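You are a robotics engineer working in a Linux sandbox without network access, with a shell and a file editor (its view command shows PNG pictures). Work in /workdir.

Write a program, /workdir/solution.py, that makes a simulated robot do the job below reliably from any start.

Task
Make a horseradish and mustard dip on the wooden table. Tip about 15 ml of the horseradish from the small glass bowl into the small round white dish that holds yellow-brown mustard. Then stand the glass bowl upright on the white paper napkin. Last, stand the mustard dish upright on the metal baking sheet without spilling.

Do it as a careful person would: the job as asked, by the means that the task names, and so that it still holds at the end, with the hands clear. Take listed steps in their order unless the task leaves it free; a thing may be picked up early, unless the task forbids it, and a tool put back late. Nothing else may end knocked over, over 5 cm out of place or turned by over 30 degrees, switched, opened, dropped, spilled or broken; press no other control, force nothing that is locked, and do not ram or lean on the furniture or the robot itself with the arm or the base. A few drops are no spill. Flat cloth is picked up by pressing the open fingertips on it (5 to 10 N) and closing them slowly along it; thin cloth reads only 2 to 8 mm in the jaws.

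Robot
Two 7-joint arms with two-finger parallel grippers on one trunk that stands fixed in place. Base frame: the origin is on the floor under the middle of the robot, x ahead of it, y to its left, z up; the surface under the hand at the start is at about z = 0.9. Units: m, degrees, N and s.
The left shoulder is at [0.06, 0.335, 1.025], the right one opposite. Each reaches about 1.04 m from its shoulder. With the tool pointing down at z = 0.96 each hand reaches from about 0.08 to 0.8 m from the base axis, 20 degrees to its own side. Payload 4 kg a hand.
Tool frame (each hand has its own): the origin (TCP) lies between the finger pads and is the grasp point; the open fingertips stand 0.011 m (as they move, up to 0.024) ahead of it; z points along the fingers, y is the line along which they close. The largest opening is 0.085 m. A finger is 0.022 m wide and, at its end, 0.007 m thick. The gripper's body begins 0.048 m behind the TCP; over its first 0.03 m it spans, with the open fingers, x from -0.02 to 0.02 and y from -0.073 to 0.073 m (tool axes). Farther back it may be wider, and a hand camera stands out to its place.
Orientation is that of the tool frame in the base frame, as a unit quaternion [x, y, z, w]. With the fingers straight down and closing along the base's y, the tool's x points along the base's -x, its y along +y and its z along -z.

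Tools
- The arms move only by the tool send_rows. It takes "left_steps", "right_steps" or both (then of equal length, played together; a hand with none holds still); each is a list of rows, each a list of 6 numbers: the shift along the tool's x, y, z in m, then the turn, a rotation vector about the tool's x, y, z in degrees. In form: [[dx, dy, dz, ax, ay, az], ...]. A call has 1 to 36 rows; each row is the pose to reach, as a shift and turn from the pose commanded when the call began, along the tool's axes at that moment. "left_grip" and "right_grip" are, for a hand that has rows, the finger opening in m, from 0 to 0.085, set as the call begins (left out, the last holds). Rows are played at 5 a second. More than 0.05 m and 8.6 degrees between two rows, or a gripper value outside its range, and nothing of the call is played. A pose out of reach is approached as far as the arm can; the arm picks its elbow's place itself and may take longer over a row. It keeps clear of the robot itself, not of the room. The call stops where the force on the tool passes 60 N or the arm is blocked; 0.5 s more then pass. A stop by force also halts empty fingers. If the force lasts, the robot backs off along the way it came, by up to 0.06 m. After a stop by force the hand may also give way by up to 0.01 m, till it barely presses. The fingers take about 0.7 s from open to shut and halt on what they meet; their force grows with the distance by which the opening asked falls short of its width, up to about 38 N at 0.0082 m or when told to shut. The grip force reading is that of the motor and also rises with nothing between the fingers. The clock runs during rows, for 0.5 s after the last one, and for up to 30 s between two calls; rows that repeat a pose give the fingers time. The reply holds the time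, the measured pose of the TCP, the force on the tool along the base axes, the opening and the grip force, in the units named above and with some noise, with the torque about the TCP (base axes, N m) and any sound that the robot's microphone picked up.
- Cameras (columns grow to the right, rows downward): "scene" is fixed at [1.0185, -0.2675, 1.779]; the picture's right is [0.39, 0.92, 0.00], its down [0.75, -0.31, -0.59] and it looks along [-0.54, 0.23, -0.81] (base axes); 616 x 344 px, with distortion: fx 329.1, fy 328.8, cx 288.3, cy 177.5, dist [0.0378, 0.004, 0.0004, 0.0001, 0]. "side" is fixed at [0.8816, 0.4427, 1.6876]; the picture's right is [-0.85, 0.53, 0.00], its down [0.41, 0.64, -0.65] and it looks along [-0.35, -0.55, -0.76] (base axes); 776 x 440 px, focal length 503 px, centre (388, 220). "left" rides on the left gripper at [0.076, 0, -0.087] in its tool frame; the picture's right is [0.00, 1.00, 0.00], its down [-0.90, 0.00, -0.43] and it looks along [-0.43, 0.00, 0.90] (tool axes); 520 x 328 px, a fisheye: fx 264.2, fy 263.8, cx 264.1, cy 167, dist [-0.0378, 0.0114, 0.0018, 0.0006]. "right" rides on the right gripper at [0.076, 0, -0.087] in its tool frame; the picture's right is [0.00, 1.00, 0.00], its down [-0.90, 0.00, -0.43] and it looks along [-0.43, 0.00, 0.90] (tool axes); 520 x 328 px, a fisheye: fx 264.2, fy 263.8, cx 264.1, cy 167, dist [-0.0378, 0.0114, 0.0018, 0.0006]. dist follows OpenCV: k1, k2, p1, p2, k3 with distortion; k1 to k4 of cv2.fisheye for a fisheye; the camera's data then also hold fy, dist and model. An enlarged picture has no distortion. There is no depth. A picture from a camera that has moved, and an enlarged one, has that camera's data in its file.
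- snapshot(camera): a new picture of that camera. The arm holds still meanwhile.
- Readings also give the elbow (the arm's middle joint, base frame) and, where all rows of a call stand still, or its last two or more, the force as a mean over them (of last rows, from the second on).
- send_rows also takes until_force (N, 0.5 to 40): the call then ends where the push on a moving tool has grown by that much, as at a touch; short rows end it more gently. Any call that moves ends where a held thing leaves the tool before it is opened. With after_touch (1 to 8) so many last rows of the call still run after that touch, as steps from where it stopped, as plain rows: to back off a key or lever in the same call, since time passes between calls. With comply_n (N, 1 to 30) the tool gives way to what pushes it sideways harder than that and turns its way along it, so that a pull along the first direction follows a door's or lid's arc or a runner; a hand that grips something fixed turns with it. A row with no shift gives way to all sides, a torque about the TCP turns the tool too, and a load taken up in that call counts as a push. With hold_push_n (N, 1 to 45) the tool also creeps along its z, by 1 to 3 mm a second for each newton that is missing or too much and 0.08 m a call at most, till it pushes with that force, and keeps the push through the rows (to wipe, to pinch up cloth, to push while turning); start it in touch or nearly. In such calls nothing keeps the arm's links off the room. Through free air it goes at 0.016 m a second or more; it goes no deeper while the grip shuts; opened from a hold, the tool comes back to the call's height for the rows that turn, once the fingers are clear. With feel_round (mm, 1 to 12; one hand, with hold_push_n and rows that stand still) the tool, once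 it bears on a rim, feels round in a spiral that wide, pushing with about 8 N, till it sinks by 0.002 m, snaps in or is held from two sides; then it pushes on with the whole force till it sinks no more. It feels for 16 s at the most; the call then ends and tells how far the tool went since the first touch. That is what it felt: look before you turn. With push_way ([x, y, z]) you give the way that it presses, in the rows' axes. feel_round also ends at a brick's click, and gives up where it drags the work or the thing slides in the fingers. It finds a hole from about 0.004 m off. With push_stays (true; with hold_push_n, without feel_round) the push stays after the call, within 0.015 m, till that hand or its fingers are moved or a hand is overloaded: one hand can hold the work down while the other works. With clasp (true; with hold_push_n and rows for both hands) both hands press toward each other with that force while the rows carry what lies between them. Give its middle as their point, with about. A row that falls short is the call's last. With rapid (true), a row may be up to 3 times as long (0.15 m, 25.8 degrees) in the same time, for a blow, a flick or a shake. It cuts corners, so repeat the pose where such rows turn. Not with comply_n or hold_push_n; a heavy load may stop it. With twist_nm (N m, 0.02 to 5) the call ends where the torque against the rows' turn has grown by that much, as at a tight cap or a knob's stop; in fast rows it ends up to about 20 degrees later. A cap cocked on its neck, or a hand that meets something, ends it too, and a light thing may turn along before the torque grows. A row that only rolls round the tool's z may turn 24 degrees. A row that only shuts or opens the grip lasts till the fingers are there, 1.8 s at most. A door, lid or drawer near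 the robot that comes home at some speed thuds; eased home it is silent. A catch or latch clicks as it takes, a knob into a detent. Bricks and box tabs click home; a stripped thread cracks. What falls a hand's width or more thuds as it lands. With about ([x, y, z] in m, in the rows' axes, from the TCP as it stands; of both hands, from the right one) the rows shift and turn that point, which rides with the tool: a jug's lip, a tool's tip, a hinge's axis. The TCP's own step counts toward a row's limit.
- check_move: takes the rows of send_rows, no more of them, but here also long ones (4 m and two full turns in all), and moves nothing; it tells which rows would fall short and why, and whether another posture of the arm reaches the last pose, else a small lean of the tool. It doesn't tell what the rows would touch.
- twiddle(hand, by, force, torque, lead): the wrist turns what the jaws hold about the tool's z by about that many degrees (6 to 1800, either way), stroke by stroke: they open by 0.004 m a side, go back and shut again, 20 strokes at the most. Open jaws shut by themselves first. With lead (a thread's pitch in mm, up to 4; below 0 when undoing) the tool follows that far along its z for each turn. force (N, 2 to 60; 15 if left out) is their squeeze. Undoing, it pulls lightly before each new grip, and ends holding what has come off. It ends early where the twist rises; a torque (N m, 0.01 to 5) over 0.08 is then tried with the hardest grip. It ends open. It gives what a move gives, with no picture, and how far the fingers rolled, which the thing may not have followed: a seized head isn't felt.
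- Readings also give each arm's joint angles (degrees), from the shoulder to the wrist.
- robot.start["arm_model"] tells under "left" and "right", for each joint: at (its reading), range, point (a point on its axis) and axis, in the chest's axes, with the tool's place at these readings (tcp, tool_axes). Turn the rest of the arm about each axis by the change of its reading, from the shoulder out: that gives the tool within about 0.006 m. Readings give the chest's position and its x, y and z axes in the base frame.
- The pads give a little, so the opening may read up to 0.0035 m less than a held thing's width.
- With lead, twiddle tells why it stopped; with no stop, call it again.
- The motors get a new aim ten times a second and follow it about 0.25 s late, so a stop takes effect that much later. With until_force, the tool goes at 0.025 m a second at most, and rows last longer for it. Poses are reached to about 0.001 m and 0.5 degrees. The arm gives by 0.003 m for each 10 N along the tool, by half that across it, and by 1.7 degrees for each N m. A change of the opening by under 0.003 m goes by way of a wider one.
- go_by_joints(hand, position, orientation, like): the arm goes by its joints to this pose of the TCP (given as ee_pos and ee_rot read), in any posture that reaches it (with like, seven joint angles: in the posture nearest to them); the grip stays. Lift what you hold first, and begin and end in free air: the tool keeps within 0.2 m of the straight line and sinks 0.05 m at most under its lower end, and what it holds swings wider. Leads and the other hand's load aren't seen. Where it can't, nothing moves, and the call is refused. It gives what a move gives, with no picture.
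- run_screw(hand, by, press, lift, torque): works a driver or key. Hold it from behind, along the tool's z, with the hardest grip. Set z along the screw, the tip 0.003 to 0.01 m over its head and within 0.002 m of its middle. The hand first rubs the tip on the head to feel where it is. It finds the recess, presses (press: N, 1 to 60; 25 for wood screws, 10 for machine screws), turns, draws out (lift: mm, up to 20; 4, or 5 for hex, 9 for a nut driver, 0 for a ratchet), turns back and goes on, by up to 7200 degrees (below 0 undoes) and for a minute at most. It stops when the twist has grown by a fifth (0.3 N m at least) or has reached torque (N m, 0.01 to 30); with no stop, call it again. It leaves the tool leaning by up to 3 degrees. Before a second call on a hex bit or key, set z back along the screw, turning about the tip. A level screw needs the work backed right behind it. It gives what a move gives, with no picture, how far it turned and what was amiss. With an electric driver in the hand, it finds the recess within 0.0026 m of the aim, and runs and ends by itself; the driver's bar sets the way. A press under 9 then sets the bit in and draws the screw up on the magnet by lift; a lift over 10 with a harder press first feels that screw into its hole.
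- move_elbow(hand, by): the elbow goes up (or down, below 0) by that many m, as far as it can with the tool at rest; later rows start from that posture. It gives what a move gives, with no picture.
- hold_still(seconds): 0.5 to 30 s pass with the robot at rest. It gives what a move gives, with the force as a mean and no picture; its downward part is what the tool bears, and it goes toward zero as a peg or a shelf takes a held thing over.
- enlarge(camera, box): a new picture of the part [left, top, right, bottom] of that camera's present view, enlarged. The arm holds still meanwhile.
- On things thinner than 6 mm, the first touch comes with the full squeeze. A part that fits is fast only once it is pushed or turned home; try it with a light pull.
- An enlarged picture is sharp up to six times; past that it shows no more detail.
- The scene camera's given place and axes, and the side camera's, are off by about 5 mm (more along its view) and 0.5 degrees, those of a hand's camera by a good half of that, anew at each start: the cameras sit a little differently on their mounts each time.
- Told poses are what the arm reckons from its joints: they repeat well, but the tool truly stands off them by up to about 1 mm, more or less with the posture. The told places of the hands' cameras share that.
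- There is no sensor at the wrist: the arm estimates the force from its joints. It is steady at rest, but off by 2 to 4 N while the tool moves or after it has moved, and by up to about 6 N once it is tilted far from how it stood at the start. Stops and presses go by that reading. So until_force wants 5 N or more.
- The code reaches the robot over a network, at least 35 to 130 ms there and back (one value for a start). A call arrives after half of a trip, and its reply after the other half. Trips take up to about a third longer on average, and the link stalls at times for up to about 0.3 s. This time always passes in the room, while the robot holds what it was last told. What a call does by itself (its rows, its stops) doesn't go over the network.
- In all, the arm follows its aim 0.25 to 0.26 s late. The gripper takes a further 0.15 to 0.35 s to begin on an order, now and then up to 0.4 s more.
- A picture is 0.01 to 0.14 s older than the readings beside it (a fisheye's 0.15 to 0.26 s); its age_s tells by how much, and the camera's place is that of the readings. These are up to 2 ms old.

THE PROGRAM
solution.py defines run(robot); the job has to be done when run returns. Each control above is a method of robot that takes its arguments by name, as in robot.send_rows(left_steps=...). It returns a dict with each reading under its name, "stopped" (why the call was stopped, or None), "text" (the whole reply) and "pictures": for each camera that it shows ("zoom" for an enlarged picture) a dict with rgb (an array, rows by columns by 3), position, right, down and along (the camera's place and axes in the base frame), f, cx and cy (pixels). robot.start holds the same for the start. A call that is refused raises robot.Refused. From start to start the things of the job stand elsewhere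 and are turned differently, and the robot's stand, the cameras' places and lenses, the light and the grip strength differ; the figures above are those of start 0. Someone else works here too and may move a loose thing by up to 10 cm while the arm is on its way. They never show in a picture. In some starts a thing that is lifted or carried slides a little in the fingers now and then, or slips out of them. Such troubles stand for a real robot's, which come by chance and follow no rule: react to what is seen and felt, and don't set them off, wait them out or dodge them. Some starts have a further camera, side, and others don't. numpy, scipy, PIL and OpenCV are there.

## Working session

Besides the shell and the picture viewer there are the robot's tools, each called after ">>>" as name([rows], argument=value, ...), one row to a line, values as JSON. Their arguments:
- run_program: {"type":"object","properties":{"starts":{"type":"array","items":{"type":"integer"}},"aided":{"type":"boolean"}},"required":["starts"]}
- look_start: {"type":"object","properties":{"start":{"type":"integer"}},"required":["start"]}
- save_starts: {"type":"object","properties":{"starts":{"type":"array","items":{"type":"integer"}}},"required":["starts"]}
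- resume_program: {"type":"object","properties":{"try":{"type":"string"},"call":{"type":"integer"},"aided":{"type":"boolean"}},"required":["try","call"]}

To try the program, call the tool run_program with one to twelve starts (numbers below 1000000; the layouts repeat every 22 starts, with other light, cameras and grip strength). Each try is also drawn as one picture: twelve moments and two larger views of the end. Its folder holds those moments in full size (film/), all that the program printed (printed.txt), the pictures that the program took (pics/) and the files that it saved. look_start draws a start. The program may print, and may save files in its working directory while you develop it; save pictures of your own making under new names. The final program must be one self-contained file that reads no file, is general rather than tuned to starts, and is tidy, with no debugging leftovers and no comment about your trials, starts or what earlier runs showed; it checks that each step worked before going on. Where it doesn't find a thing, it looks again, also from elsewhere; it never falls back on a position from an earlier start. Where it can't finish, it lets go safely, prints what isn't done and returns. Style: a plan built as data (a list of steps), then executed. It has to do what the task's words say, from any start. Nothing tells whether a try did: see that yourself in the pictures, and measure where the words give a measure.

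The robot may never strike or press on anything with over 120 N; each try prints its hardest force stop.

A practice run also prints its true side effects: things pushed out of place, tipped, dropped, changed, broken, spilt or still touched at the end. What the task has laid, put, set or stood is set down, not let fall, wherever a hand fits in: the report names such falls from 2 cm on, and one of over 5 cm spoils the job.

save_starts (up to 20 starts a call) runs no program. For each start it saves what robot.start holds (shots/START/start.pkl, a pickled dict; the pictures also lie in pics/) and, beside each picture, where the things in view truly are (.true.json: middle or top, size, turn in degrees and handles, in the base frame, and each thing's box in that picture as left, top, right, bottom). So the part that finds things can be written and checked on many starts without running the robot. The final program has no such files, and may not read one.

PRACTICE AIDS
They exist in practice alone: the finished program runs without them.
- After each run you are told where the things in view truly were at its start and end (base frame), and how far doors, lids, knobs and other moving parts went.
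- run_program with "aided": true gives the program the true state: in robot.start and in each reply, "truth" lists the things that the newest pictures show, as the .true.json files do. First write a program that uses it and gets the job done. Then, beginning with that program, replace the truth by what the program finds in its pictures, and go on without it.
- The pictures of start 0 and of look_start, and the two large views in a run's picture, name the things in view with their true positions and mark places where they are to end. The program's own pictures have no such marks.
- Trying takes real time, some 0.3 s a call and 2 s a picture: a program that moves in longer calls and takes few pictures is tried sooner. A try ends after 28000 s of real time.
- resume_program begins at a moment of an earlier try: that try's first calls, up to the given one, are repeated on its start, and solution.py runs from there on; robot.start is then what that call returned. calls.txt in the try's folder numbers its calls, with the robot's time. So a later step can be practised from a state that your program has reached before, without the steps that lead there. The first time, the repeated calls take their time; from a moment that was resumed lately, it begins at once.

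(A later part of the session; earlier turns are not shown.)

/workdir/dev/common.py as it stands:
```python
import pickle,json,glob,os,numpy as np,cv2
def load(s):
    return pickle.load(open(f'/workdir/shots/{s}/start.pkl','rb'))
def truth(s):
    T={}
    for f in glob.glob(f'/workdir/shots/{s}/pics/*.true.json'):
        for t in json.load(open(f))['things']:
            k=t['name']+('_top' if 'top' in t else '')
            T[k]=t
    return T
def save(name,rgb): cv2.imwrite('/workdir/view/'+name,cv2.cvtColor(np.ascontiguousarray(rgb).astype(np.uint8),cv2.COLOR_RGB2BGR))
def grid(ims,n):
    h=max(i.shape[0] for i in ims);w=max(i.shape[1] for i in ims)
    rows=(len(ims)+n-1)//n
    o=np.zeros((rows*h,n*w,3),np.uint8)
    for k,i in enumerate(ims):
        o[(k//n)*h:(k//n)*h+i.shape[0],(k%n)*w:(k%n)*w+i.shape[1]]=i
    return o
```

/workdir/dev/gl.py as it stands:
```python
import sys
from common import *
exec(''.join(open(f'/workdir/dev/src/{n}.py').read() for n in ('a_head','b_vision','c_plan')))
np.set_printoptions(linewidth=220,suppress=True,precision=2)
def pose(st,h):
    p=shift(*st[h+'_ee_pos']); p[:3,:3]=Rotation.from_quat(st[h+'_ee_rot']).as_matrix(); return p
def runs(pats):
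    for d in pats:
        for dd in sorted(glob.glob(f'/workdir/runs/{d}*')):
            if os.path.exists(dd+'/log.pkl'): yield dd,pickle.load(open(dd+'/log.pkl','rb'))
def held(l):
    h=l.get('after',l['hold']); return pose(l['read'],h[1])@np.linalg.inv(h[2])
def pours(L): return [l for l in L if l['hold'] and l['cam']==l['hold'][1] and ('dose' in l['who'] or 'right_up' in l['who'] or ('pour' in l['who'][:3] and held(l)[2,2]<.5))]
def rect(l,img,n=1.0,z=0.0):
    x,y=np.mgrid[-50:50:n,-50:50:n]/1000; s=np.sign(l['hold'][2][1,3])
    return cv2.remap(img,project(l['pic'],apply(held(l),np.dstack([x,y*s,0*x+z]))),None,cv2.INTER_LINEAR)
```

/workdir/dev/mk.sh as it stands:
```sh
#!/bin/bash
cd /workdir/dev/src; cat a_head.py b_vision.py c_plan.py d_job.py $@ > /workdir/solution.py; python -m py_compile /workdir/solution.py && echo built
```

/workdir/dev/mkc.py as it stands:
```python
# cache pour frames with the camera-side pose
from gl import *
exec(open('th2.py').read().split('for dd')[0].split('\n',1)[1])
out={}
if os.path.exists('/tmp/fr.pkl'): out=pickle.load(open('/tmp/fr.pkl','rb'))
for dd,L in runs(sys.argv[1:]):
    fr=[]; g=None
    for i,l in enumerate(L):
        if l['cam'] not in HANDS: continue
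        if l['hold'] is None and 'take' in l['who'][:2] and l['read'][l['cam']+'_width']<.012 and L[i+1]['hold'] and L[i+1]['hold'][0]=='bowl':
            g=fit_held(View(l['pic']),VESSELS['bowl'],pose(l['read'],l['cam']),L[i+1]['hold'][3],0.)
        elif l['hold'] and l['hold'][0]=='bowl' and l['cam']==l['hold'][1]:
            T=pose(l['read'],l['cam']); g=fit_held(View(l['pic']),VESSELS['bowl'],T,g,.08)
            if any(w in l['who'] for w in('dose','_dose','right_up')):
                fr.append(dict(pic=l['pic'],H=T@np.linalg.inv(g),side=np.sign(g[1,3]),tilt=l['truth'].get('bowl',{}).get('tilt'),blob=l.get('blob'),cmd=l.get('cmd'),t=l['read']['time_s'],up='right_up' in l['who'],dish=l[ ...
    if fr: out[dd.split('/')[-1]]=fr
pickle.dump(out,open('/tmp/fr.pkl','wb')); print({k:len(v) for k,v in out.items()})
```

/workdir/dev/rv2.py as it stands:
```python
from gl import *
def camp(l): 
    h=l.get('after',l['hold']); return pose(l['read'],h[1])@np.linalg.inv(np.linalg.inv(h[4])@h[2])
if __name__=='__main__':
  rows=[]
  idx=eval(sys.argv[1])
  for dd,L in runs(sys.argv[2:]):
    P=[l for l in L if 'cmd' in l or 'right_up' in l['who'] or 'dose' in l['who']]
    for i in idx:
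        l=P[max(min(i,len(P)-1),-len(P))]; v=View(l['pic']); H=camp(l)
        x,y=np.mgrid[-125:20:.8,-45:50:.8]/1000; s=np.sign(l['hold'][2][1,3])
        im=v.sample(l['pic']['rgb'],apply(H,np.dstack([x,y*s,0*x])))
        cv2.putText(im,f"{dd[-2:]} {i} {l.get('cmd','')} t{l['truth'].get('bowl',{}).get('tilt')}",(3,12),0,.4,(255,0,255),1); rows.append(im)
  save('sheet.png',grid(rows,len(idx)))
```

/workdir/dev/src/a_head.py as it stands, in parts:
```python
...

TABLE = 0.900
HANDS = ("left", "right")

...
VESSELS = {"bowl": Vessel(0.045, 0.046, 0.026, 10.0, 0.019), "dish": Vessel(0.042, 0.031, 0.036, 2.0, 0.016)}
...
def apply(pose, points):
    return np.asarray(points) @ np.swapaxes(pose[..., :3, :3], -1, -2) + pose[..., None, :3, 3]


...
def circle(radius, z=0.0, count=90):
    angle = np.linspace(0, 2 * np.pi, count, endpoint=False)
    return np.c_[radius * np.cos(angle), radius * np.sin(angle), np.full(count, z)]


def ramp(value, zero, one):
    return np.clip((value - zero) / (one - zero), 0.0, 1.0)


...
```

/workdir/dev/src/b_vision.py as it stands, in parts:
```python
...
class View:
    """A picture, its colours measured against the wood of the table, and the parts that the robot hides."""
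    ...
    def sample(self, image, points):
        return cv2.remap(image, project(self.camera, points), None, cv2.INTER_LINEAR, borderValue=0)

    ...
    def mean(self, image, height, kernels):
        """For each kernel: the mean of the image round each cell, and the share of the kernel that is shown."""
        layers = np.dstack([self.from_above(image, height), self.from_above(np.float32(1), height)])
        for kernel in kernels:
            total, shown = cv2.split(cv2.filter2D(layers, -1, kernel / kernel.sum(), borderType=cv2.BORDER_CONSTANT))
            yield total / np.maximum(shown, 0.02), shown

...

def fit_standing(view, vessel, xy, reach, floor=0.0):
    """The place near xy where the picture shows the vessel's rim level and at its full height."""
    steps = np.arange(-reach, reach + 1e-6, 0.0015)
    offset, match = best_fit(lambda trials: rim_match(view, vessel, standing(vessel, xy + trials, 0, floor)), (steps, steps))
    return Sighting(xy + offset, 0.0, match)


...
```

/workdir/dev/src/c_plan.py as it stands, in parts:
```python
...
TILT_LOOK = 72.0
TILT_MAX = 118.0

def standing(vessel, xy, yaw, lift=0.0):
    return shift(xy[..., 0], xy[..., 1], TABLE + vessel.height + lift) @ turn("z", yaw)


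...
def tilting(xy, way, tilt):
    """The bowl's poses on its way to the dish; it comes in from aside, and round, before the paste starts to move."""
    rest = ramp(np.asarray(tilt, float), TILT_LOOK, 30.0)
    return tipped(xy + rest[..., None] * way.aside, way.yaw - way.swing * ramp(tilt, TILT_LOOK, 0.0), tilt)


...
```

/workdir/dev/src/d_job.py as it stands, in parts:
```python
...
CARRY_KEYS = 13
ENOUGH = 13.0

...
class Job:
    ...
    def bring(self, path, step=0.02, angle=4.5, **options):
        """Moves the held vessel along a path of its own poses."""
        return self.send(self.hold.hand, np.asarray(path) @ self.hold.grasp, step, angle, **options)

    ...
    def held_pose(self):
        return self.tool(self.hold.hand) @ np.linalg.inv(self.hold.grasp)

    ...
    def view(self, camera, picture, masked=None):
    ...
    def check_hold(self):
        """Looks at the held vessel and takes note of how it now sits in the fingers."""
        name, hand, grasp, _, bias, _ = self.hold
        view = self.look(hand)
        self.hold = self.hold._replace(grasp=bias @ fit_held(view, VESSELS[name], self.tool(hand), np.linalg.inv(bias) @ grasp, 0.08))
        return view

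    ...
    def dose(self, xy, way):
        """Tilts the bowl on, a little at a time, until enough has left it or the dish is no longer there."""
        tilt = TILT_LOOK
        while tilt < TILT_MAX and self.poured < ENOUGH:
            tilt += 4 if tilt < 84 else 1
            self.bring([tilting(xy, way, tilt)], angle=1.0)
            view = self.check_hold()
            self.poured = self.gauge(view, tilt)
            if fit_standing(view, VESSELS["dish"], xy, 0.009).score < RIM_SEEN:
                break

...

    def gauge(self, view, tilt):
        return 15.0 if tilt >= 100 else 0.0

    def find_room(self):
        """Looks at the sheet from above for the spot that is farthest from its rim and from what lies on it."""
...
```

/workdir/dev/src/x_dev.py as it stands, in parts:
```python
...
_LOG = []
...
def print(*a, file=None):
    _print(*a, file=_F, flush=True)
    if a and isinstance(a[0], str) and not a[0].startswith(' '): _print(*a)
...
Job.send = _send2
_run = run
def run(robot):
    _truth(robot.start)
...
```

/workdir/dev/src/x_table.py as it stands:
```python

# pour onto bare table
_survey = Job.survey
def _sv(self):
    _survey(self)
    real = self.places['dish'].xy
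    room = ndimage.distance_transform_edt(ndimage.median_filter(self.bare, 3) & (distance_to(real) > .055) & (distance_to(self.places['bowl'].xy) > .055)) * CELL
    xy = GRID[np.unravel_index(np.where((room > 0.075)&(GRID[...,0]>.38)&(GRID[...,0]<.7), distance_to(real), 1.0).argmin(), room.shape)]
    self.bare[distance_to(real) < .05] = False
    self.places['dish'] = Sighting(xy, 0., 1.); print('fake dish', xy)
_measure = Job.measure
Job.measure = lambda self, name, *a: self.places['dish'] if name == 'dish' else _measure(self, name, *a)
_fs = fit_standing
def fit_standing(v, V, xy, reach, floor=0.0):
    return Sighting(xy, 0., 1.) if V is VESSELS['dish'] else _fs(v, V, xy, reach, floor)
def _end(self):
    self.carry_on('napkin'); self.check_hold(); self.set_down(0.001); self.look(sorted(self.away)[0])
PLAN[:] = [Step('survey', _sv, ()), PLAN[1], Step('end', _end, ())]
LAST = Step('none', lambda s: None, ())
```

View /workdir/view/sheet.png

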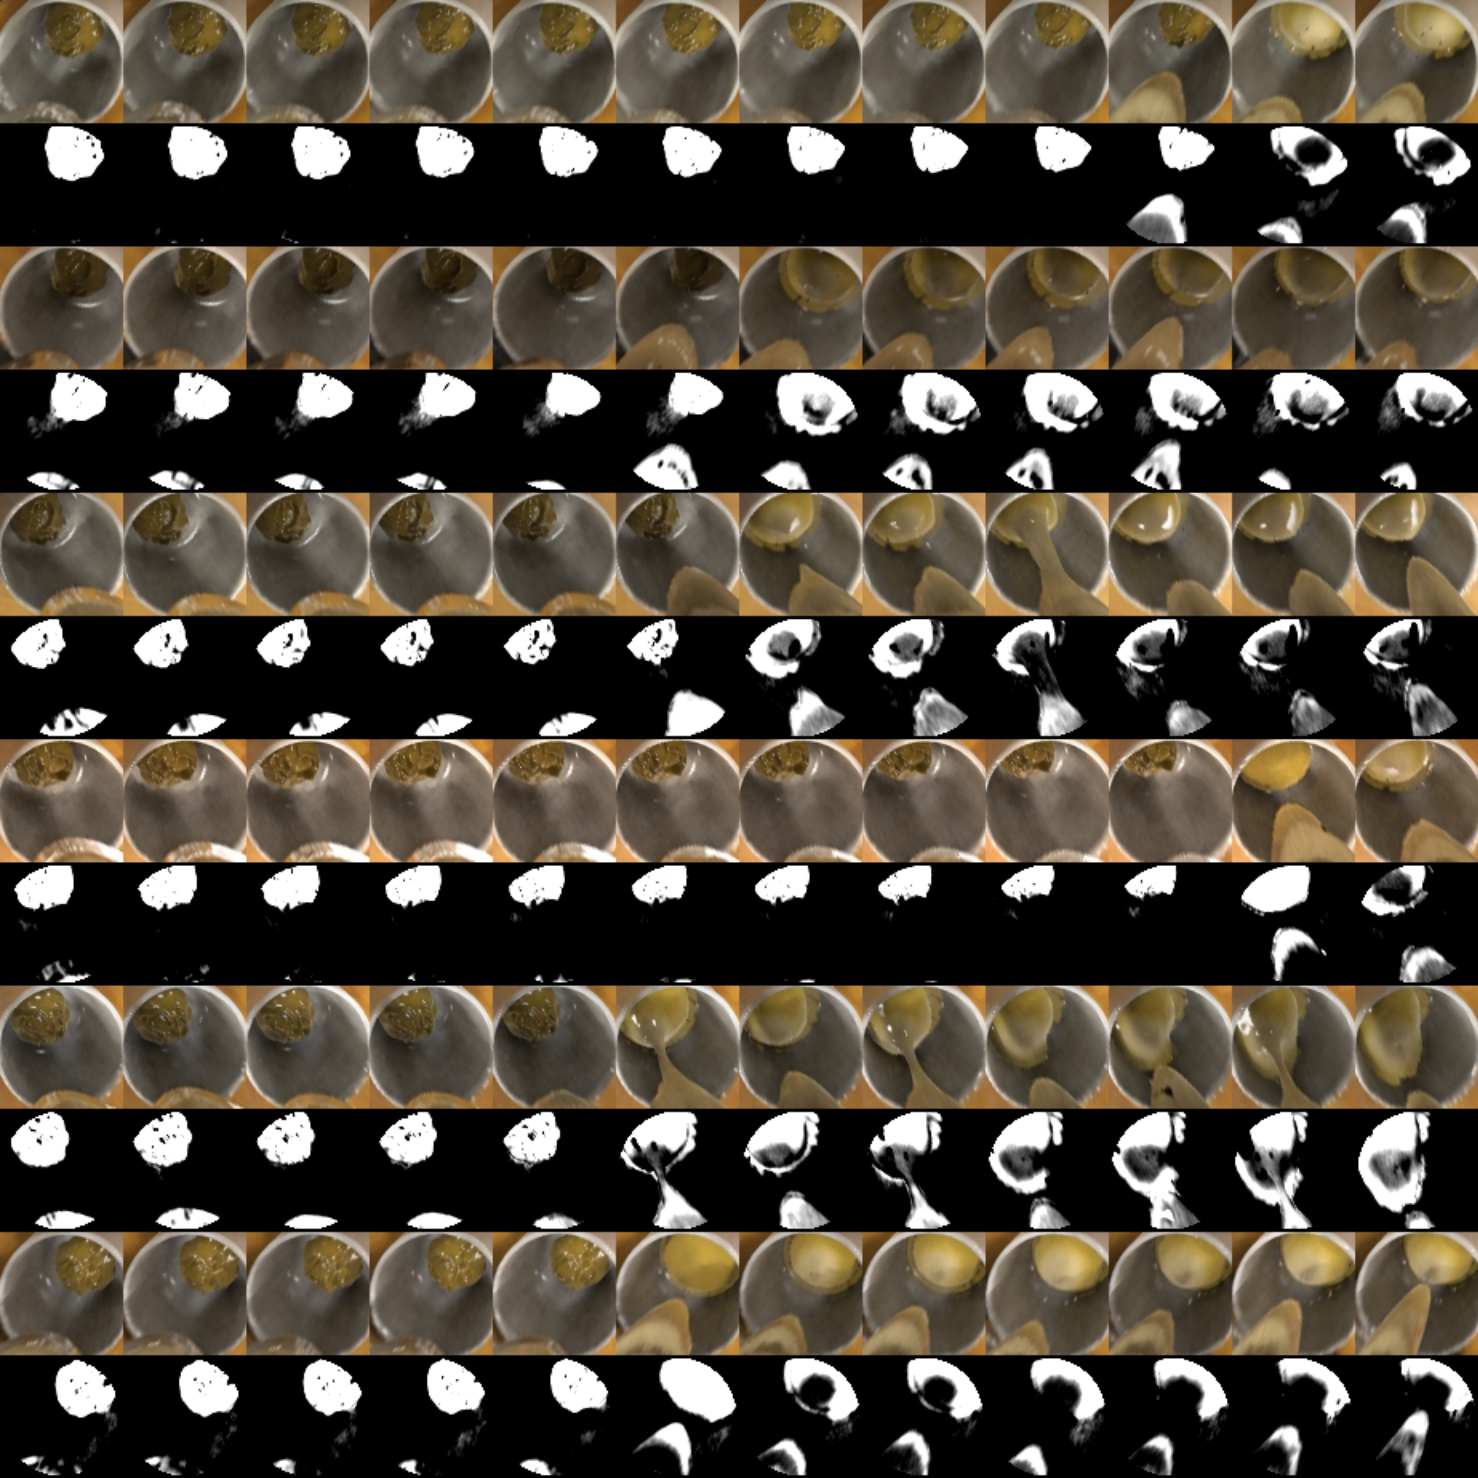

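```bash
cd /workdir/dev/src; cat >> b_vision.py <<'E'


class Gauge:
    """Tells how much paste has left the tipped bowl, by what the hand's camera shows from one picture to the next.

    Two estimates are averaged: how far the paste's outline has drawn back toward the lip, and how far the bowl has
    been tilted on since paste first showed over the dish.
    """

    ANGLES = np.radians(np.arange(-92, 41, 4))
    RADII = np.arange(4, 44, 0.5)
    RAYS = np.dstack([np.outer(np.cos(ANGLES), RADII) - 24, np.outer(np.sin(ANGLES), RADII) + 8, np.zeros((34, 80))]) / 1000
    MOUTH = np.array([circle(radius) for radius in 0.036 * np.sqrt(np.linspace(0.02, 1, 30))])

    def __init__(self):
        self.outline = np.full((len(self.ANGLES), 1), 38.0)
        self.mouth = None
        self.onset = None

    def trace(self, view, points):
        """Follows the paste's far edge: along each ray, the radius in mm where its smooth, even colour ends."""
        red, _, blue = cv2.split(view.sample(view.camera["rgb"], points))
        glare = cv2.GaussianBlur(cv2.dilate(np.float32((blue > 200) | (red > 250)), np.ones((3, 7))), (0, 0), 1)
        colours = [cv2.GaussianBlur(view.sample(image, points), (0, 0), 0.8) for image in (view.pale, view.tint, view.light)]
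        inner = (self.RADII > 0.35 * self.outline) & (self.RADII < np.maximum(self.outline - 8, 12))
        inner &= glare <= max(np.percentile(glare[inner], 10), 0.1)
        inner &= colours[0] <= np.percentile(colours[0][inner], 80)
        pale, tint, light = (colour - np.median(colour[inner]) for colour in colours)
        unlike = np.hypot(np.maximum(pale - 0.3 * light.clip(0), -pale / 2) / 0.13, np.maximum(tint, -tint / 1.5) / 0.03)
        paste = ramp(unlike, 1.4, 0.6) * ramp(light, -1.2, -0.8) * (1 - glare) + 0.7 * glare
        slope = sum((np.gradient(colour, axis=1) / usual) ** 2 for colour, usual in zip(colours, (0.04, 0.015, 0.06)))
        edge = slope / (1 + slope) * (1 - glare)
        growth = self.RADII - self.outline
        scores = np.cumsum(paste - 0.5 - 0.5 * edge, 1) / 2 + 2 * edge - 0.6 * (growth - 1).clip(0) + 0.15 * (growth + 3).clip(None, 0)
        self.outline = self.RADII[best_path(scores, 156 * (1 - self.RADII / self.RADII[:, None]) ** 2), None]

    def read(self, view, bowl, side, dish, tilt):
        """The millilitres poured; `side` is the sign of the y at which the fingers hold the bowl."""
        self.trace(view, apply(bowl, self.RAYS * [1, side, 1]))
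        area = (self.outline ** 2).sum() / 2 * (self.ANGLES[1] - self.ANGLES[0])
        by_outline = DOSE + (810 - area) / 31
        before, self.mouth = self.mouth, view.sample(view.pale, apply(dish, self.MOUTH))
        stirred = tilt > TILT_SLOW and ramp(np.abs(self.mouth - before), 0.15, 0.35).mean() > 0.08
        if self.onset is None and (stirred or by_outline > 11):
            self.onset = tilt
        if self.onset is None:
            return 0.0
        by_tilt = 7 + 3.8 * (tilt - self.onset)
        return (by_tilt + np.clip(by_outline, by_tilt - 12, by_tilt + 5)) / 2
E
python - <<'E'
s=open('b_vision.py').read()
s=s.replace('''def fit_standing(''','''def best_path(scores, jumps):
    """One column for each row of the scores, with the highest sum less the cost of the jumps between columns."""
    total, origins = scores[0], []
    for row in scores[1:]:
        origins.append((total - jumps).argmax(1))
        total = row + (total - jumps).max(1)
    path = [total.argmax()]
    for origin in reversed(origins):
        path.append(origin[path[-1]])
    return path[::-1]


def fit_standing(''',1)
open('b_vision.py','w').write(s)
s=open('a_head.py').read()
s=s.replace('TABLE = 0.900\n','DOSE = 15.0\nTABLE = 0.900\n')
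open('a_head.py','w').write(s)
s=open('c_plan.py').read()
s=s.replace('TILT_MAX = 118.0','TILT_SLOW = 85.0\nTILT_MAX = 114.0')
open('c_plan.py','w').write(s)
E
cd ..; cat > gt.py <<'E'
from gl import *
D=pickle.load(open('/tmp/fr.pkl','rb'))
for k,fr in D.items():
    if not any(k.startswith(p) for p in sys.argv[1:]): continue
    fr=[f for f in fr if not f['up']]; G=Gauge(); out=[]; pre=[]
    for i,f in enumerate(fr):
        tilt=f['cmd'] or [76,80,84][i] if i<3 else f['cmd'] or 82+i
        b=G.mouth; ml=G.read(View(f['pic']),f['H'],f['side'],standing(VESSELS['dish'],f['dish'],0),tilt)
        st=0 if b is None else ramp(np.abs(G.mouth-b),.15,.35).mean(); A=(G.outline**2).sum()/2*np.radians(4)
        if G.onset is None: pre+=[(round(st*100),round(A))]*(tilt>85)
        elif len(out)<8: out.append('%.1f[%.0f,%.0f%s]'%(ml,st*100,A,',b%d'%f['blob'] if f['blob'] else ''))
    print(k,'pre max %d last %s'%(max(p[0] for p in pre),pre[-2:]),G.onset,' '.join(out))
E
python gt.py 01
```

```text
016_start2 pre max 4 last [(0, 1209), (1, 1162)] 98 7.9[12,1004] 11.3[29,907] 14.1[3,854]
016_start3 pre max 7 last [(2, 1351), (7, 1179)] 94 7.6[15,1022] 10.0[31,993] 13.5[3,892] 16.5[2,825] 18.7[5,805] 21.3[12,762] 23.9[3,718]
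016_start4 pre max 6 last [(4, 1372), (3, 1347)] 94 5.5[12,1150] 9.0[24,1050] 11.3[2,1027] 15.2[3,900] 18.5[5,818] 21.5[1,750] 24.1[1,704]
016_start5 pre max 4 last [(2, 1102), (1, 1110)] 99 8.3[53,980] 12.8[26,815]
016_start6 pre max 5 last [(1, 1204), (3, 1160)] 94 8.0[27,997] 11.3[4,907] 14.4[4,838] 17.4[5,766] 20.3[3,708] 23.0[9,654] 25.4[7,622]
016_start7 pre max 3 last [(0, 1384), (1, 1245)] 94 6.8[36,1071] 10.9[26,933] 13.9[3,864] 16.9[7,801] 21.7[4,617] 23.9[4,599] 26.7[4,545]
017_start2 pre max 4 last [(1, 1150), (2, 1154)] 94 7.4[23,1035] 11.0[31,926] 14.0[18,860] 16.8[15,806] 18.9[7,790] 21.7[4,738] 25.1[12,642]
017_start3 pre max 3 last [(2, 1132), (0, 1147)] None 
017_start4 pre max 4 last [(3, 1182), (4, 1219)] 98 6.5[10,1089] 10.7[13,946] 15.0[11,800]
017_start5 pre max 3 last [(0, 1347), (1, 1247)] 94 6.2[10,1110] 9.6[3,1016] 12.6[8,949] 15.8[1,869] 19.3[4,769] 21.7[6,738] 24.9[3,655]
017_start6 pre max 2 last [(0, 1207), (2, 1037)] 97 9.5[5,903] 13.2[5,790] 15.3[7,776] 17.5[2,762]
017_start7 pre max 7 last [(2, 1163), (7, 1044)] 99 8.3[12,980] 11.4[2,904]
018_start10 pre max 3 last [(3, 1363), (1, 1244)] 93.5 5.3[13,1161,b428] 7.7[9,1072,b468] 9.3[2,1032,b484] 11.8[8,939,b667] 13.5[3,888,b681] 15.6[1,820,b692] 17.1[9,785,b910] 18.4[2,764,b933]
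018_start11 pre max 1 last [(0, 1304), (1, 1238)] 93.5 7.3[11,1038] 9.8[9,944,b479] 12.1[3,858,b470] 13.8[11,816,b679] 15.4[5,770,b767] 17.6[1,695,b785] 19.4[14,641,b997] 20.4[3,637,b1002]
018_start8 pre max 1 last [(0, 1225), (0, 1212)] 99.0 7.7[15,1014,b441] 9.8[13,943,b572] 12.6[2,831,b579] 14.8[7,749,b814] 16.8[1,686,b809] 18.1[0,663,b833] 20.2[3,595,b831] 21.5[6,568,b1037]
018_start9 pre max 1 last [(0, 1432), (1, 1402)] 92.5 4.8[10,1197] 7.3[12,1100,b463] 8.9[3,1057,b479] 10.8[4,997,b506] 13.0[13,919,b730] 14.6[1,881,b757] 16.8[5,803,b784] 18.5[15,757,b949]
```

```bash
cd /workdir/dev/src; python - <<'E'
s=open('b_vision.py').read()
s=s.replace('''        self.mouth = None
        self.onset = None
''','''        self.mouth = None
        self.by_tilt = 0.0
''')
i=s.index('    def read(self')
s=s[:i]+'''    def read(self, view, bowl, side, dish, step):
        """The millilitres poured after a further step of tilt; `side` is the sign of y where the bowl is held."""
        self.trace(view, apply(bowl, self.RAYS * [1, side, 1]))
        area = (self.outline ** 2).sum() / 2 * (self.ANGLES[1] - self.ANGLES[0])
        by_outline = (self.FULL_AREA - area) / self.AREA_PER_ML
        if self.by_tilt > 0:
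            self.by_tilt = min(self.by_tilt + self.ML_PER_DEGREE * step, by_outline + 6)
        before, self.mouth = self.mouth, view.sample(view.pale, apply(dish, self.MOUTH))
        change = self.mouth - before if step <= 1 else np.zeros(1)
        if ramp(np.abs(change - np.median(change)), 0.15, 0.35).mean() > 0.08 or by_outline > self.FIRST_DOLLOP + 4:
            self.by_tilt = max(self.by_tilt, self.FIRST_DOLLOP)
        return (self.by_tilt + min(by_outline, self.by_tilt + 5)) / 2 if self.by_tilt > 0 else 0.0
'''
s=s.replace('''    ANGLES = np.radians(np.arange(-92''','''    FULL_AREA, AREA_PER_ML = 1275.0, 31.0
    FIRST_DOLLOP, ML_PER_DEGREE = 7.0, 3.8
    ANGLES = np.radians(np.arange(-92''')
open('b_vision.py','w').write(s)
s=open('c_plan.py').read()
s=s.replace('TILT_SLOW = 85.0\n','')
open('c_plan.py','w').write(s)
s=open('d_job.py').read()
s=s.replace('ENOUGH = 13.0','ENOUGH = 0.8 * DOSE')
i=s.index('        tilt = TILT_LOOK\n        while'); j=s.index('            if fit_standing(view, VESSELS["dish"], xy, 0.009)')
s=s[:i]+'''        tilt, gauge = TILT_LOOK, Gauge()
        while tilt < TILT_MAX and self.poured < DOSE:
            step = 4 if tilt < 84 else 1 if tilt < 88 else 0.5
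            tilt += step
            self.bring([tilting(xy, way, tilt)], angle=1.0)
            view = self.check_hold()
            bowl, side = self.held_pose() @ self.hold.bias, np.sign(self.hold.grasp[1, 3])
            self.poured = gauge.read(view, bowl, side, standing(VESSELS["dish"], xy, 0), step)
'''+s[j:]
s=s.replace('''    def gauge(self, view, tilt):
        return 15.0 if tilt >= 100 else 0.0

''','')
open('d_job.py','w').write(s)
s=open('x_dev.py').read()
s=s.replace('_run = run\n','''_read = Gauge.read
def _rd(self, *a):
    b = self.mouth; r = _read(self, *a); c = np.zeros(1) if b is None else self.mouth - b
    _LOG[-1]['ml'] = r; _LOG[-1]['outline'] = self.outline
    print('   gauge %.1f area %.0f stir %.0f by_tilt %.1f' % (r, (self.outline ** 2).sum() / 2 * np.radians(4), 100 * ramp(np.abs(c - np.median(c)), .15, .35).mean(), self.by_tilt)); return r
Gauge.read = _rd
_run = run
''')
open('x_dev.py','w').write(s)
E
cd ..; ./mk.sh x_dev.py x_table.py
```

```text
built
```

>>> run_program(starts=[12,13,14,15,16,17], aided=true)

```text
start 12: the program ran to its end; ended at 122 s after 90 calls; force stops 0; side effects: spilled 16 ml or g; something was spilt; picture: runs/019_start12/film.png
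truly, at the start (base frame, m): small glass bowl middle [0.577, -0.1, 0.923], turned 168.0 degrees; mustard dish middle [0.764, -0.013, 0.915], turned 172.0 degrees; paper napkin middle [0.708, 0.168, 0.901], its own corners [[0.619, 0.2, 0.9], [0.7, 0.074, 0.9], [0.7, 0.074, 0.901], [0.619, 0.2, 0.901]], 54% lying open; baking sheet top [0.605, -0.332, 0.904], turned 1.0 degrees
truly, at the end (base frame, m): small glass bowl middle [0.717, 0.167, 0.924], turned -162.0 degrees; mustard dish middle [0.764, -0.013, 0.915], turned 172.0 degrees; paper napkin middle [0.708, 0.168, 0.901], its own corners [[0.619, 0.2, 0.9], [0.7, 0.074, 0.9], [0.7, 0.074, 0.901], [0.619, 0.2, 0.901]], 54% lying open; baking sheet top [0.606, -0.332, 0.904], turned 1.0 degrees; rectangular dish middle [0.773, 0.452, 0.934], turned -90.0 degrees; fork middle [0.74, 0.595, 0.911], turned -4.0 degrees; glass pie dish middle [0.98, 0.512, 0.922], turned -90.0 degrees; teaspoon middle [0.612, -0.367, 0.911], turned -89.0 degrees; baking sheet middle [0.606, -0.332, 0.909], turned 1.0 degrees; zucchini stick middle [1.119, 0.26, 0.919], turned -110.0 degrees; small ramekin middle [0.695, 0.675, 0.923], turned -90.0 degrees; zucchini stick middle [1.134, 0.303, 0.921], turned -106.0 degrees
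fake dish [0.64  0.032]

start 13: the program ran to its end; ended at 136 s after 98 calls; force stops 0; side effects: spilled 19 ml or g; something was spilt; picture: runs/019_start13/film.png
truly, at the start (base frame, m): small glass bowl middle [0.5, 0.442, 0.923], turned -132.0 degrees; mustard dish middle [0.668, 0.072, 0.915], turned 175.0 degrees; paper napkin middle [0.708, 0.268, 0.901], its own corners [[0.619, 0.3, 0.9], [0.7, 0.174, 0.9], [0.7, 0.174, 0.901], [0.619, 0.3, 0.901]], 54% lying open; baking sheet top [0.537, -0.128, 0.904], turned 1.0 degrees; baking sheet middle [0.537, -0.128, 0.909], turned 1.0 degrees; teaspoon middle [0.543, -0.163, 0.911], turned -89.0 degrees; spoon middle [0.644, -0.078, 0.953], turned -88.0 degrees
truly, at the end (base frame, m): small glass bowl middle [0.702, 0.272, 0.924], turned -156.0 degrees; mustard dish middle [0.668, 0.072, 0.915], turned 175.0 degrees; paper napkin middle [0.708, 0.268, 0.901], its own corners [[0.619, 0.3, 0.9], [0.7, 0.174, 0.9], [0.7, 0.174, 0.901], [0.619, 0.3, 0.901]], 54% lying open; baking sheet top [0.538, -0.128, 0.904], turned 1.0 degrees; spoon middle [0.651, -0.077, 0.955], turned -88.0 degrees; rectangular dish middle [0.773, 0.552, 0.934], turned -90.0 degrees; baking sheet middle [0.538, -0.128, 0.909], turned 1.0 degrees; mayonnaise ramekin middle [0.947, -0.017, 0.928], turned -90.0 degrees; teaspoon middle [0.544, -0.163, 0.911], turned -89.0 degrees
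fake dish [0.532 0.076]

start 14: the program ran to its end; ended at 129 s after 102 calls; force stops 0; side effects: spilled 15 ml or g; something was spilt; picture: runs/019_start14/film.png
truly, at the start (base frame, m): small glass bowl middle [0.457, 0.034, 0.923], turned 1.0 degrees; mustard dish middle [0.708, -0.073, 0.915], turned -17.0 degrees; paper napkin middle [0.708, 0.168, 0.901], its own corners [[0.619, 0.2, 0.9], [0.7, 0.074, 0.9], [0.7, 0.074, 0.901], [0.619, 0.2, 0.901]], 54% lying open; baking sheet top [0.605, -0.358, 0.904], turned 1.0 degrees; baking sheet middle [0.605, -0.358, 0.909], turned 1.0 degrees; teaspoon middle [0.612, -0.393, 0.911], turned -89.0 degrees; spoon middle [0.717, -0.308, 0.954], turned -88.0 degrees
truly, at the end (base frame, m): small glass bowl middle [0.715, 0.172, 0.924], turned -64.0 degrees; mustard dish middle [0.708, -0.073, 0.915], turned -17.0 degrees; paper napkin middle [0.708, 0.168, 0.901], its own corners [[0.619, 0.2, 0.9], [0.7, 0.074, 0.9], [0.7, 0.074, 0.901], [0.619, 0.2, 0.901]], 54% lying open; baking sheet top [0.606, -0.358, 0.904], turned 1.0 degrees; tongs middle [0.455, 0.805, 0.915], turned -90.0 degrees; rectangular dish middle [0.773, 0.452, 0.934], turned -90.0 degrees; whisk middle [0.53, 0.8, 0.927], turned -90.0 degrees; spoon middle [0.721, -0.307, 0.955], turned -88.0 degrees; small ramekin middle [0.695, 0.675, 0.923], turned -90.0 degrees
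fake dish [ 0.58  -0.076]

start 15: the program ran to its end; ended at 132 s after 96 calls; force stops 0; side effects: spilled 17 ml or g; something was spilt; picture: runs/019_start15/film.png
truly, at the start (base frame, m): small glass bowl middle [0.534, 0.341, 0.923], turned -22.0 degrees; mustard dish middle [0.492, 0.079, 0.915], turned 32.0 degrees; paper napkin middle [0.708, 0.168, 0.901], its own corners [[0.619, 0.2, 0.9], [0.7, 0.074, 0.9], [0.7, 0.074, 0.901], [0.619, 0.2, 0.901]], 54% lying open; baking sheet top [0.519, -0.229, 0.904], turned 0.0 degrees; spoon middle [0.611, -0.182, 0.95], turned -88.0 degrees; baking sheet middle [0.519, -0.229, 0.909], turned 0.0 degrees; teaspoon middle [0.525, -0.264, 0.911], turned -90.0 degrees
truly, at the end (base frame, m): small glass bowl middle [0.714, 0.167, 0.924], turned -85.0 degrees; mustard dish middle [0.492, 0.079, 0.915], turned 32.0 degrees; paper napkin middle [0.708, 0.168, 0.901], its own corners [[0.619, 0.2, 0.9], [0.7, 0.074, 0.9], [0.7, 0.074, 0.901], [0.619, 0.2, 0.901]], 54% lying open; baking sheet top [0.519, -0.229, 0.904], turned 0.0 degrees; spoon middle [0.611, -0.182, 0.95], turned -88.0 degrees; rectangular dish middle [0.773, 0.452, 0.934], turned -90.0 degrees; mayonnaise ramekin middle [0.932, -0.117, 0.928], turned -90.0 degrees; baking sheet middle [0.519, -0.229, 0.909], turned 0.0 degrees; teaspoon middle [0.525, -0.264, 0.911], turned -90.0 degrees
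fake dish [0.492 0.204]

start 16: the program ran to its end; ended at 126 s after 100 calls; force stops 0; side effects: spilled 19 ml or g; something was spilt; picture: runs/019_start16/film.png
truly, at the start (base frame, m): small glass bowl middle [0.37, 0.276, 0.923], turned -165.0 degrees; mustard dish middle [0.398, 0.028, 0.915], turned 162.0 degrees; paper napkin middle [0.608, 0.218, 0.901], its own corners [[0.519, 0.25, 0.9], [0.6, 0.124, 0.9], [0.6, 0.124, 0.901], [0.519, 0.25, 0.901]], 54% lying open; baking sheet top [0.45, -0.178, 0.904], turned 1.0 degrees; baking sheet middle [0.45, -0.178, 0.909], turned 1.0 degrees; teaspoon middle [0.457, -0.213, 0.911], turned -89.0 degrees; spoon middle [0.562, -0.129, 0.951], turned -88.0 degrees
truly, at the end (base frame, m): small glass bowl middle [0.613, 0.219, 0.924], turned -161.0 degrees; mustard dish middle [0.398, 0.028, 0.915], turned 162.0 degrees; paper napkin middle [0.608, 0.218, 0.901], its own corners [[0.519, 0.25, 0.9], [0.6, 0.124, 0.9], [0.601, 0.124, 0.901], [0.519, 0.25, 0.901]], 54% lying open; baking sheet top [0.451, -0.178, 0.904], turned 1.0 degrees; rectangular dish middle [0.673, 0.502, 0.934], turned -90.0 degrees; glass pie dish middle [0.88, 0.562, 0.922], turned -90.0 degrees; zucchini stick middle [1.019, 0.31, 0.919], turned -110.0 degrees; teaspoon middle [0.457, -0.213, 0.911], turned -89.0 degrees; zucchini stick middle [1.034, 0.353, 0.921], turned -106.0 degrees; mayonnaise ramekin middle [0.86, -0.067, 0.928], turned -90.0 degrees; zucchini stick middle [1.059, 0.393, 0.921], turned -105.0 degrees; baking sheet middle [0.451, -0.178, 0.909], turned 1.0 degrees; small ramekin middle [0.595, 0.725, 0.923], turned -90.0 degrees
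fake dish [0.524 0.028]

start 17: the program ran to its end; ended at 132 s after 100 calls; force stops 0; side effects: spilled 15 ml or g; something was spilt; picture: runs/019_start17/film.png
truly, at the start (base frame, m): small glass bowl middle [0.584, 0.026, 0.923], turned -143.0 degrees; mustard dish middle [0.638, -0.149, 0.915], turned -26.0 degrees; paper napkin middle [0.658, 0.218, 0.901], its own corners [[0.569, 0.25, 0.9], [0.65, 0.124, 0.9], [0.65, 0.124, 0.901], [0.569, 0.25, 0.901]], 54% lying open; baking sheet top [0.555, -0.364, 0.904], turned 1.0 degrees; baking sheet middle [0.555, -0.364, 0.909], turned 1.0 degrees; teaspoon middle [0.562, -0.399, 0.911], turned -89.0 degrees; spoon middle [0.667, -0.314, 0.954], turned -88.0 degrees
truly, at the end (base frame, m): small glass bowl middle [0.676, 0.22, 0.924], turned 168.0 degrees; mustard dish middle [0.638, -0.149, 0.915], turned -26.0 degrees; paper napkin middle [0.658, 0.218, 0.901], its own corners [[0.569, 0.25, 0.9], [0.65, 0.124, 0.9], [0.65, 0.124, 0.901], [0.569, 0.25, 0.901]], 54% lying open; baking sheet top [0.556, -0.364, 0.904], turned 1.0 degrees; rectangular dish middle [0.723, 0.502, 0.934], turned -90.0 degrees; tongs middle [0.405, 0.855, 0.915], turned -90.0 degrees; small ramekin middle [0.645, 0.725, 0.923], turned -90.0 degrees; whisk middle [0.48, 0.85, 0.927], turned -90.0 degrees
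fake dish [ 0.496 -0.152]
```

```bash
cd /workdir/dev; for s in 12 13 14 15 16 17; do echo "== $s"; grep gauge ../runs/019_start$s/dev.txt | tail -9 | awk '{printf "%s[A%s s%s T%s] ", $2,$4,$6,$8}'; echo; grep -E "hold t" ../runs/019_start$s/dev.txt | tail -4 | head -1; done; python rv2.py 'range(-11,0)' 019
```

```text
== 12
0.0[A1140 s0 T0.0] 0.0[A1144 s0 T0.0] 0.0[A1169 s0 T0.0] 0.0[A1170 s0 T0.0] 7.8[A1011 s13 T7.0] 10.6[A892 s23 T8.9] 12.7[A822 s5 T10.8] 14.4[A775 s3 T12.7] 15.9[A740 s10 T14.6] 
   [35] hold t100 w0.0059 dish 0.00 change [-0. -0.  0.] 0 deg, tilt 98 true 98  true-believed [-1. -1.  0.]
== 13
0.0[A1345 s4 T0.0] 0.0[A1360 s1 T0.0] 0.0[A1355 s1 T0.0] 4.4[A1218 s17 T7.0] 7.5[A1084 s21 T8.9] 10.2[A979 s15 T10.8] 12.5[A891 s20 T12.7] 14.0[A857 s5 T14.6] 15.9[A798 s19 T16.5] 
   [39] hold t111 w0.0064 dish 0.00 change [ 0. -0. -0.] 0 deg, tilt 101 true 101  true-believed [0. 1. 0.]
== 14
0.0[A1198 s0 T0.0] 0.0[A1197 s0 T0.0] 0.0[A1199 s0 T0.0] 0.0[A1043 s7 T0.0] 9.4[A906 s11 T7.0] 11.2[A858 s5 T8.9] 13.0[A805 s3 T10.8] 14.8[A749 s16 T12.7] 16.8[A687 s11 T14.6] 
   [41] hold t104 w0.0057 dish 0.00 change [ 0. -0.  0.] 0 deg, tilt 102 true 97  true-believed [-2.  2.  2.]
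== 15
0.0[A1196 s0 T0.0] 0.0[A1179 s0 T0.0] 0.0[A1189 s0 T0.0] 0.0[A1194 s0 T0.0] 0.0[A1063 s1 T0.0] 8.6[A960 s12 T7.0] 11.2[A854 s3 T8.9] 13.3[A783 s10 T10.8] 15.1[A732 s1 T12.7] 
   [38] hold t107 w0.0064 dish 0.00 change [-0.  0.  0.] 0 deg, tilt 100 true 99  true-believed [-1.  2.  1.]
== 16
0.0[A1247 s0 T0.0] 0.0[A1239 s0 T0.0] 0.0[A1244 s0 T0.0] 0.0[A1148 s4 T0.0] 8.5[A966 s11 T7.0] 11.1[A865 s4 T8.9] 12.9[A809 s9 T10.8] 14.7[A758 s2 T12.7] 16.5[A708 s2 T14.6] 
   [40] hold t103 w0.0056 dish 0.00 change [0. 0. 0.] 0 deg, tilt 101 true 101  true-believed [ 0. -2.  3.]
== 17
4.6[A1225 s6 T7.6] 4.4[A1233 s4 T7.4] 4.6[A1227 s6 T7.6] 4.3[A1236 s5 T7.3] 4.7[A1222 s4 T7.7] 9.8[A965 s20 T9.6] 12.7[A847 s13 T11.5] 14.6[A783 s9 T13.4] 16.4[A734 s16 T15.3] 
   [40] hold t107 w0.0061 dish 0.00 change [ 0. -0.  0.] 0 deg, tilt 101 true 99  true-believed [-1.  1.  2.]
```

View /workdir/view/sheet.png

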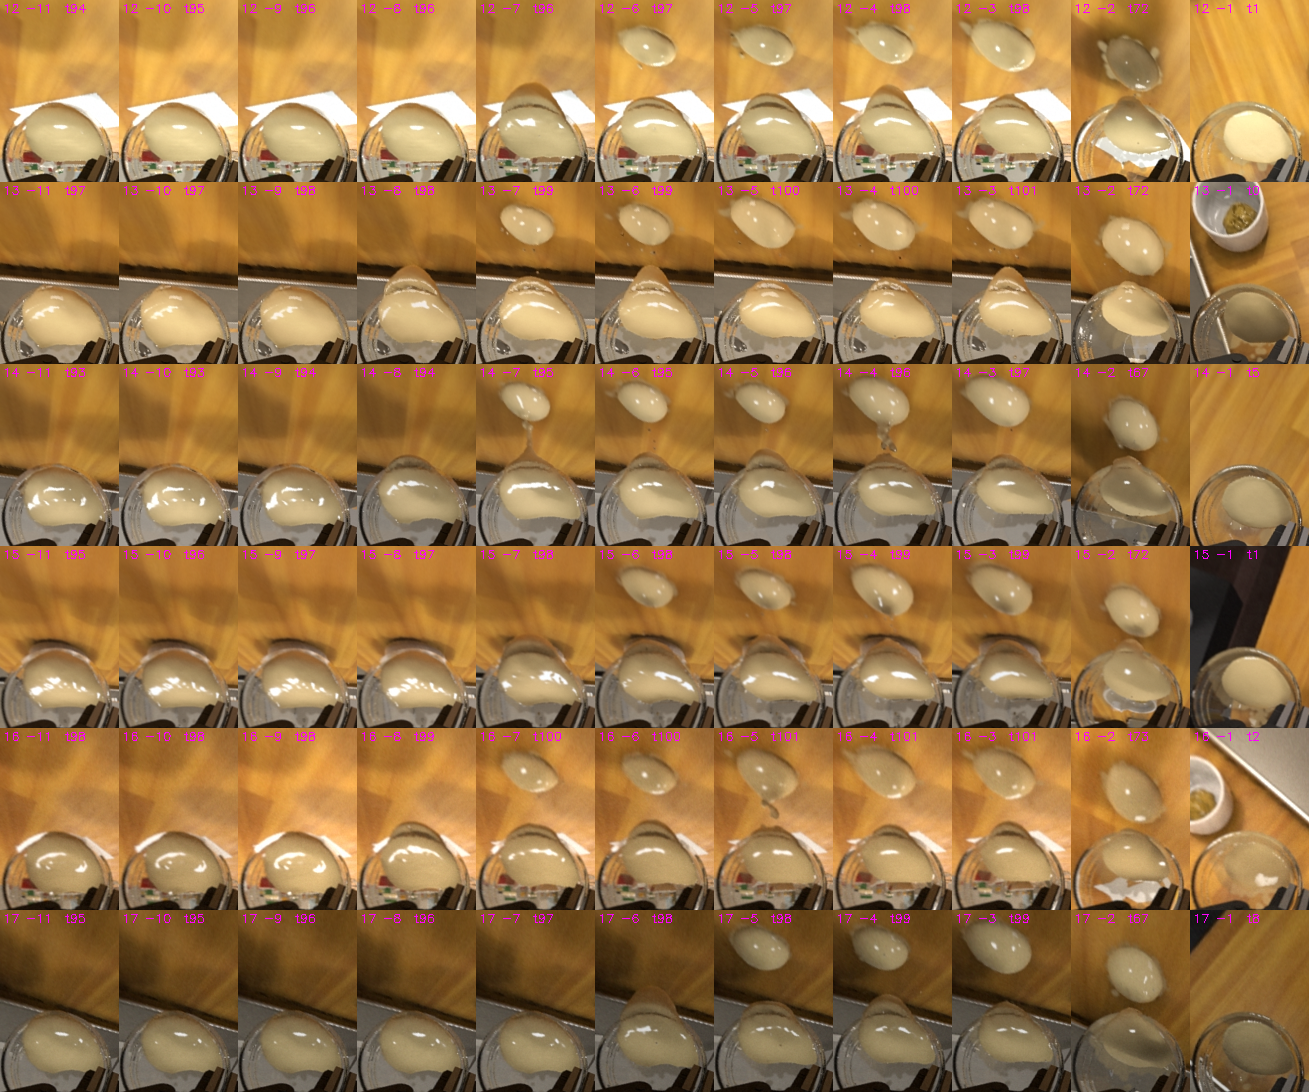

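```bash
cd /workdir/dev/src; python - <<'E'
s=open('b_vision.py').read()
s=s.replace('''        self.by_tilt = 0.0
''','''        self.by_outline = self.by_tilt = 0.0
''',1)
s=s.replace('1275.0, 31.0','1325.0, 31.0').replace('7.0, 3.8','8.6, 3.8')
s=s.replace('Two estimates are averaged:','Two estimates are blended:')
i=s.index('    def read(self')
s=s[:i]+'''    def stirred(self, view, dish):
        """Whether something new shows in the mouth of the dish."""
        before, self.mouth = self.mouth, cv2.blur(view.sample(view.pale, apply(dish, self.MOUTH)), (3, 3))
        change = self.mouth - (self.mouth if before is None else before)
        return ramp(np.abs(change - np.median(change)), 0.15, 0.35).mean() > 0.06

    def read(self, view, bowl, side, dish, step):
        """The millilitres poured after a further step of tilt; `side` is the sign of y where the bowl is held."""
        self.trace(view, apply(bowl, self.RAYS * [1, side, 1]))
        area = (self.outline ** 2).sum() / 2 * (self.ANGLES[1] - self.ANGLES[0])
        before, self.by_outline = self.by_outline, (self.FULL_AREA - area) / self.AREA_PER_ML
        moving = self.by_outline > before + 0.5
        if not moving:
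            self.by_tilt = min(self.by_tilt, self.by_outline)
        elif self.by_tilt > 0:
            self.by_tilt += self.ML_PER_DEGREE * step
        if (self.stirred(view, dish) and moving and step <= 1) or self.by_outline > self.FIRST_DOLLOP + 4:
            self.by_tilt = max(self.by_tilt, self.FIRST_DOLLOP)
        return self.by_tilt + np.clip(self.by_outline - self.by_tilt, -12, 5) / 3 if self.by_tilt > 0 else 0.0
'''
open('b_vision.py','w').write(s)
E
cd ..; python mkc.py 019 >/dev/null; cat > gt.py <<'E'
from gl import *
D=pickle.load(open('/tmp/fr.pkl','rb'))
for k,fr in D.items():
    if not any(k.startswith(p) for p in sys.argv[1:]): continue
    fr=[f for f in fr if not f['up']]; G=Gauge(); out=[]; pre=[]
    for i,f in enumerate(fr):
        step=4 if i<3 else 1 if i<7 or k<'018' else .5
        b=G.mouth; ml=G.read(View(f['pic']),f['H'],f['side'],standing(VESSELS['dish'],f['dish'],0),step)
        c=np.zeros(1) if b is None else G.mouth-b; st=ramp(np.abs(c-np.median(c)),.15,.35).mean(); A=(G.outline**2).sum()/2*np.radians(4)
        if ml==0: pre+=[(round(st*100),round(A))]*(i>2)
        elif len(out)<7: out.append('%d:%.1f[%.0f,%.0f%s]'%(i-len(fr)-2,ml,st*100,A,',b%d'%f['blob'] if f['blob'] else ''))
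    print(k[1:3],k[9:],'pre max %d %s'%(max(p[0] for p in pre),pre[-1]),' '.join(out))
E
python gt.py 01
```

```text
16 2 pre max 2 (0, 1162) -5:9.2[10,1004] -4:12.8[27,907] -3:15.9[2,854]
16 3 pre max 3 (3, 1179) -9:9.0[13,1022] -8:11.8[32,993] -7:15.5[1,892] -6:18.7[0,825] -5:21.5[3,805] -4:24.4[11,762] -3:27.5[1,718]
16 4 pre max 4 (0, 1347) -9:7.6[10,1150] -8:11.2[19,1050] -7:14.0[1,1027] -6:17.9[2,900] -5:21.3[2,818] -4:24.6[0,750] -3:27.6[0,704]
16 5 pre max 2 (0, 1110) -4:9.4[20,980] -3:13.8[23,815]
16 6 pre max 4 (2, 1160) -9:9.3[19,997] -8:12.8[2,907] -7:16.0[2,838] -6:19.3[4,766] -5:22.5[2,708] -4:25.6[8,654] -3:28.5[5,622]
16 7 pre max 1 (0, 1245) -9:8.5[20,1071] -8:12.5[20,933] -7:15.8[2,864] -6:19.0[5,801] -5:23.5[3,617] -4:26.2[3,599] -3:29.3[2,545]
17 2 pre max 4 (1, 1154) -9:8.9[20,1035] -8:12.6[29,926] -7:15.8[16,860] -6:18.9[14,806] -5:17.2[5,790] -4:20.3[2,738] -3:23.9[9,642]
17 3 pre max 3 (0, 1147) 
17 4 pre max 3 (3, 1219) -5:8.3[8,1089] -4:12.3[12,946] -3:16.4[9,800]
17 5 pre max 2 (0, 1247) -9:8.0[9,1110] -8:11.6[2,1016] -7:14.8[8,949] -6:18.2[0,869] -5:21.8[3,769] -4:24.7[5,738] -3:28.1[2,655]
17 6 pre max 2 (2, 1037) -6:10.3[5,903] -5:14.0[4,790] -4:14.1[6,776] -3:14.1[1,762]
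17 7 pre max 6 (6, 1044) -4:9.4[12,980] -3:12.8[1,904]
18 10 pre max 3 (1, 1244) -13:7.5[13,1161,b428] -12:9.7[7,1072,b468] -11:11.4[1,1032,b484] -10:13.7[8,939,b667] -9:15.5[1,888,b681] -8:17.5[1,820,b692] -7:19.1[7,785,b910]
18 11 pre max 1 (1, 1238) -14:8.8[10,1038] -13:11.1[9,944,b479] -12:13.3[1,858,b470] -11:15.0[11,816,b679] -10:16.8[4,770,b767] -9:18.8[1,695,b785] -8:20.7[13,641,b997]
18 8 pre max 1 (0, 1212) -13:9.1[15,1014,b441] -12:11.1[13,943,b572] -11:13.6[1,831,b579] -10:15.7[7,749,b814] -9:17.7[1,686,b809] -8:19.2[0,663,b833] -7:21.2[2,595,b831]
18 9 pre max 1 (0, 1402) -14:7.1[10,1197] -13:9.4[12,1100,b463] -12:11.1[2,1057,b479] -11:13.1[3,997,b506] -10:15.2[12,919,b730] -9:16.8[0,881,b757] -8:18.9[4,803,b784]
19 12 pre max 2 (0, 1170) -7:9.1[13,1011] -6:11.7[23,892] -5:13.7[4,822] -4:15.4[2,775] -3:17.1[10,740]
19 13 pre max 6 (0, 1355) -8:6.9[15,1218] -7:9.6[19,1084] -6:12.0[10,979] -5:14.2[18,891] -4:15.8[4,857] -3:17.7[14,798]
19 14 pre max 2 (0, 1199) -8:8.8[6,1043] -7:11.5[10,906] -6:13.3[4,858] -5:15.1[2,805] -4:17.0[16,749] -3:18.9[10,687]
19 15 pre max 4 (1, 1063) -6:9.7[11,960] -5:12.1[2,854] -4:14.1[8,783] -3:15.9[0,732]
19 16 pre max 3 (3, 1148) -7:9.6[10,966] -6:11.9[3,865] -5:13.8[7,809] -4:15.6[1,758] -3:17.4[1,708]
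19 17 pre max 9 (4, 1377) -25:5.3[8,1368] -22:5.5[6,1345] -18:6.6[6,1249] -17:2.3[1,1254] -16:2.4[3,1243] -15:2.4[3,1242] -14:2.5[3,1234]
```

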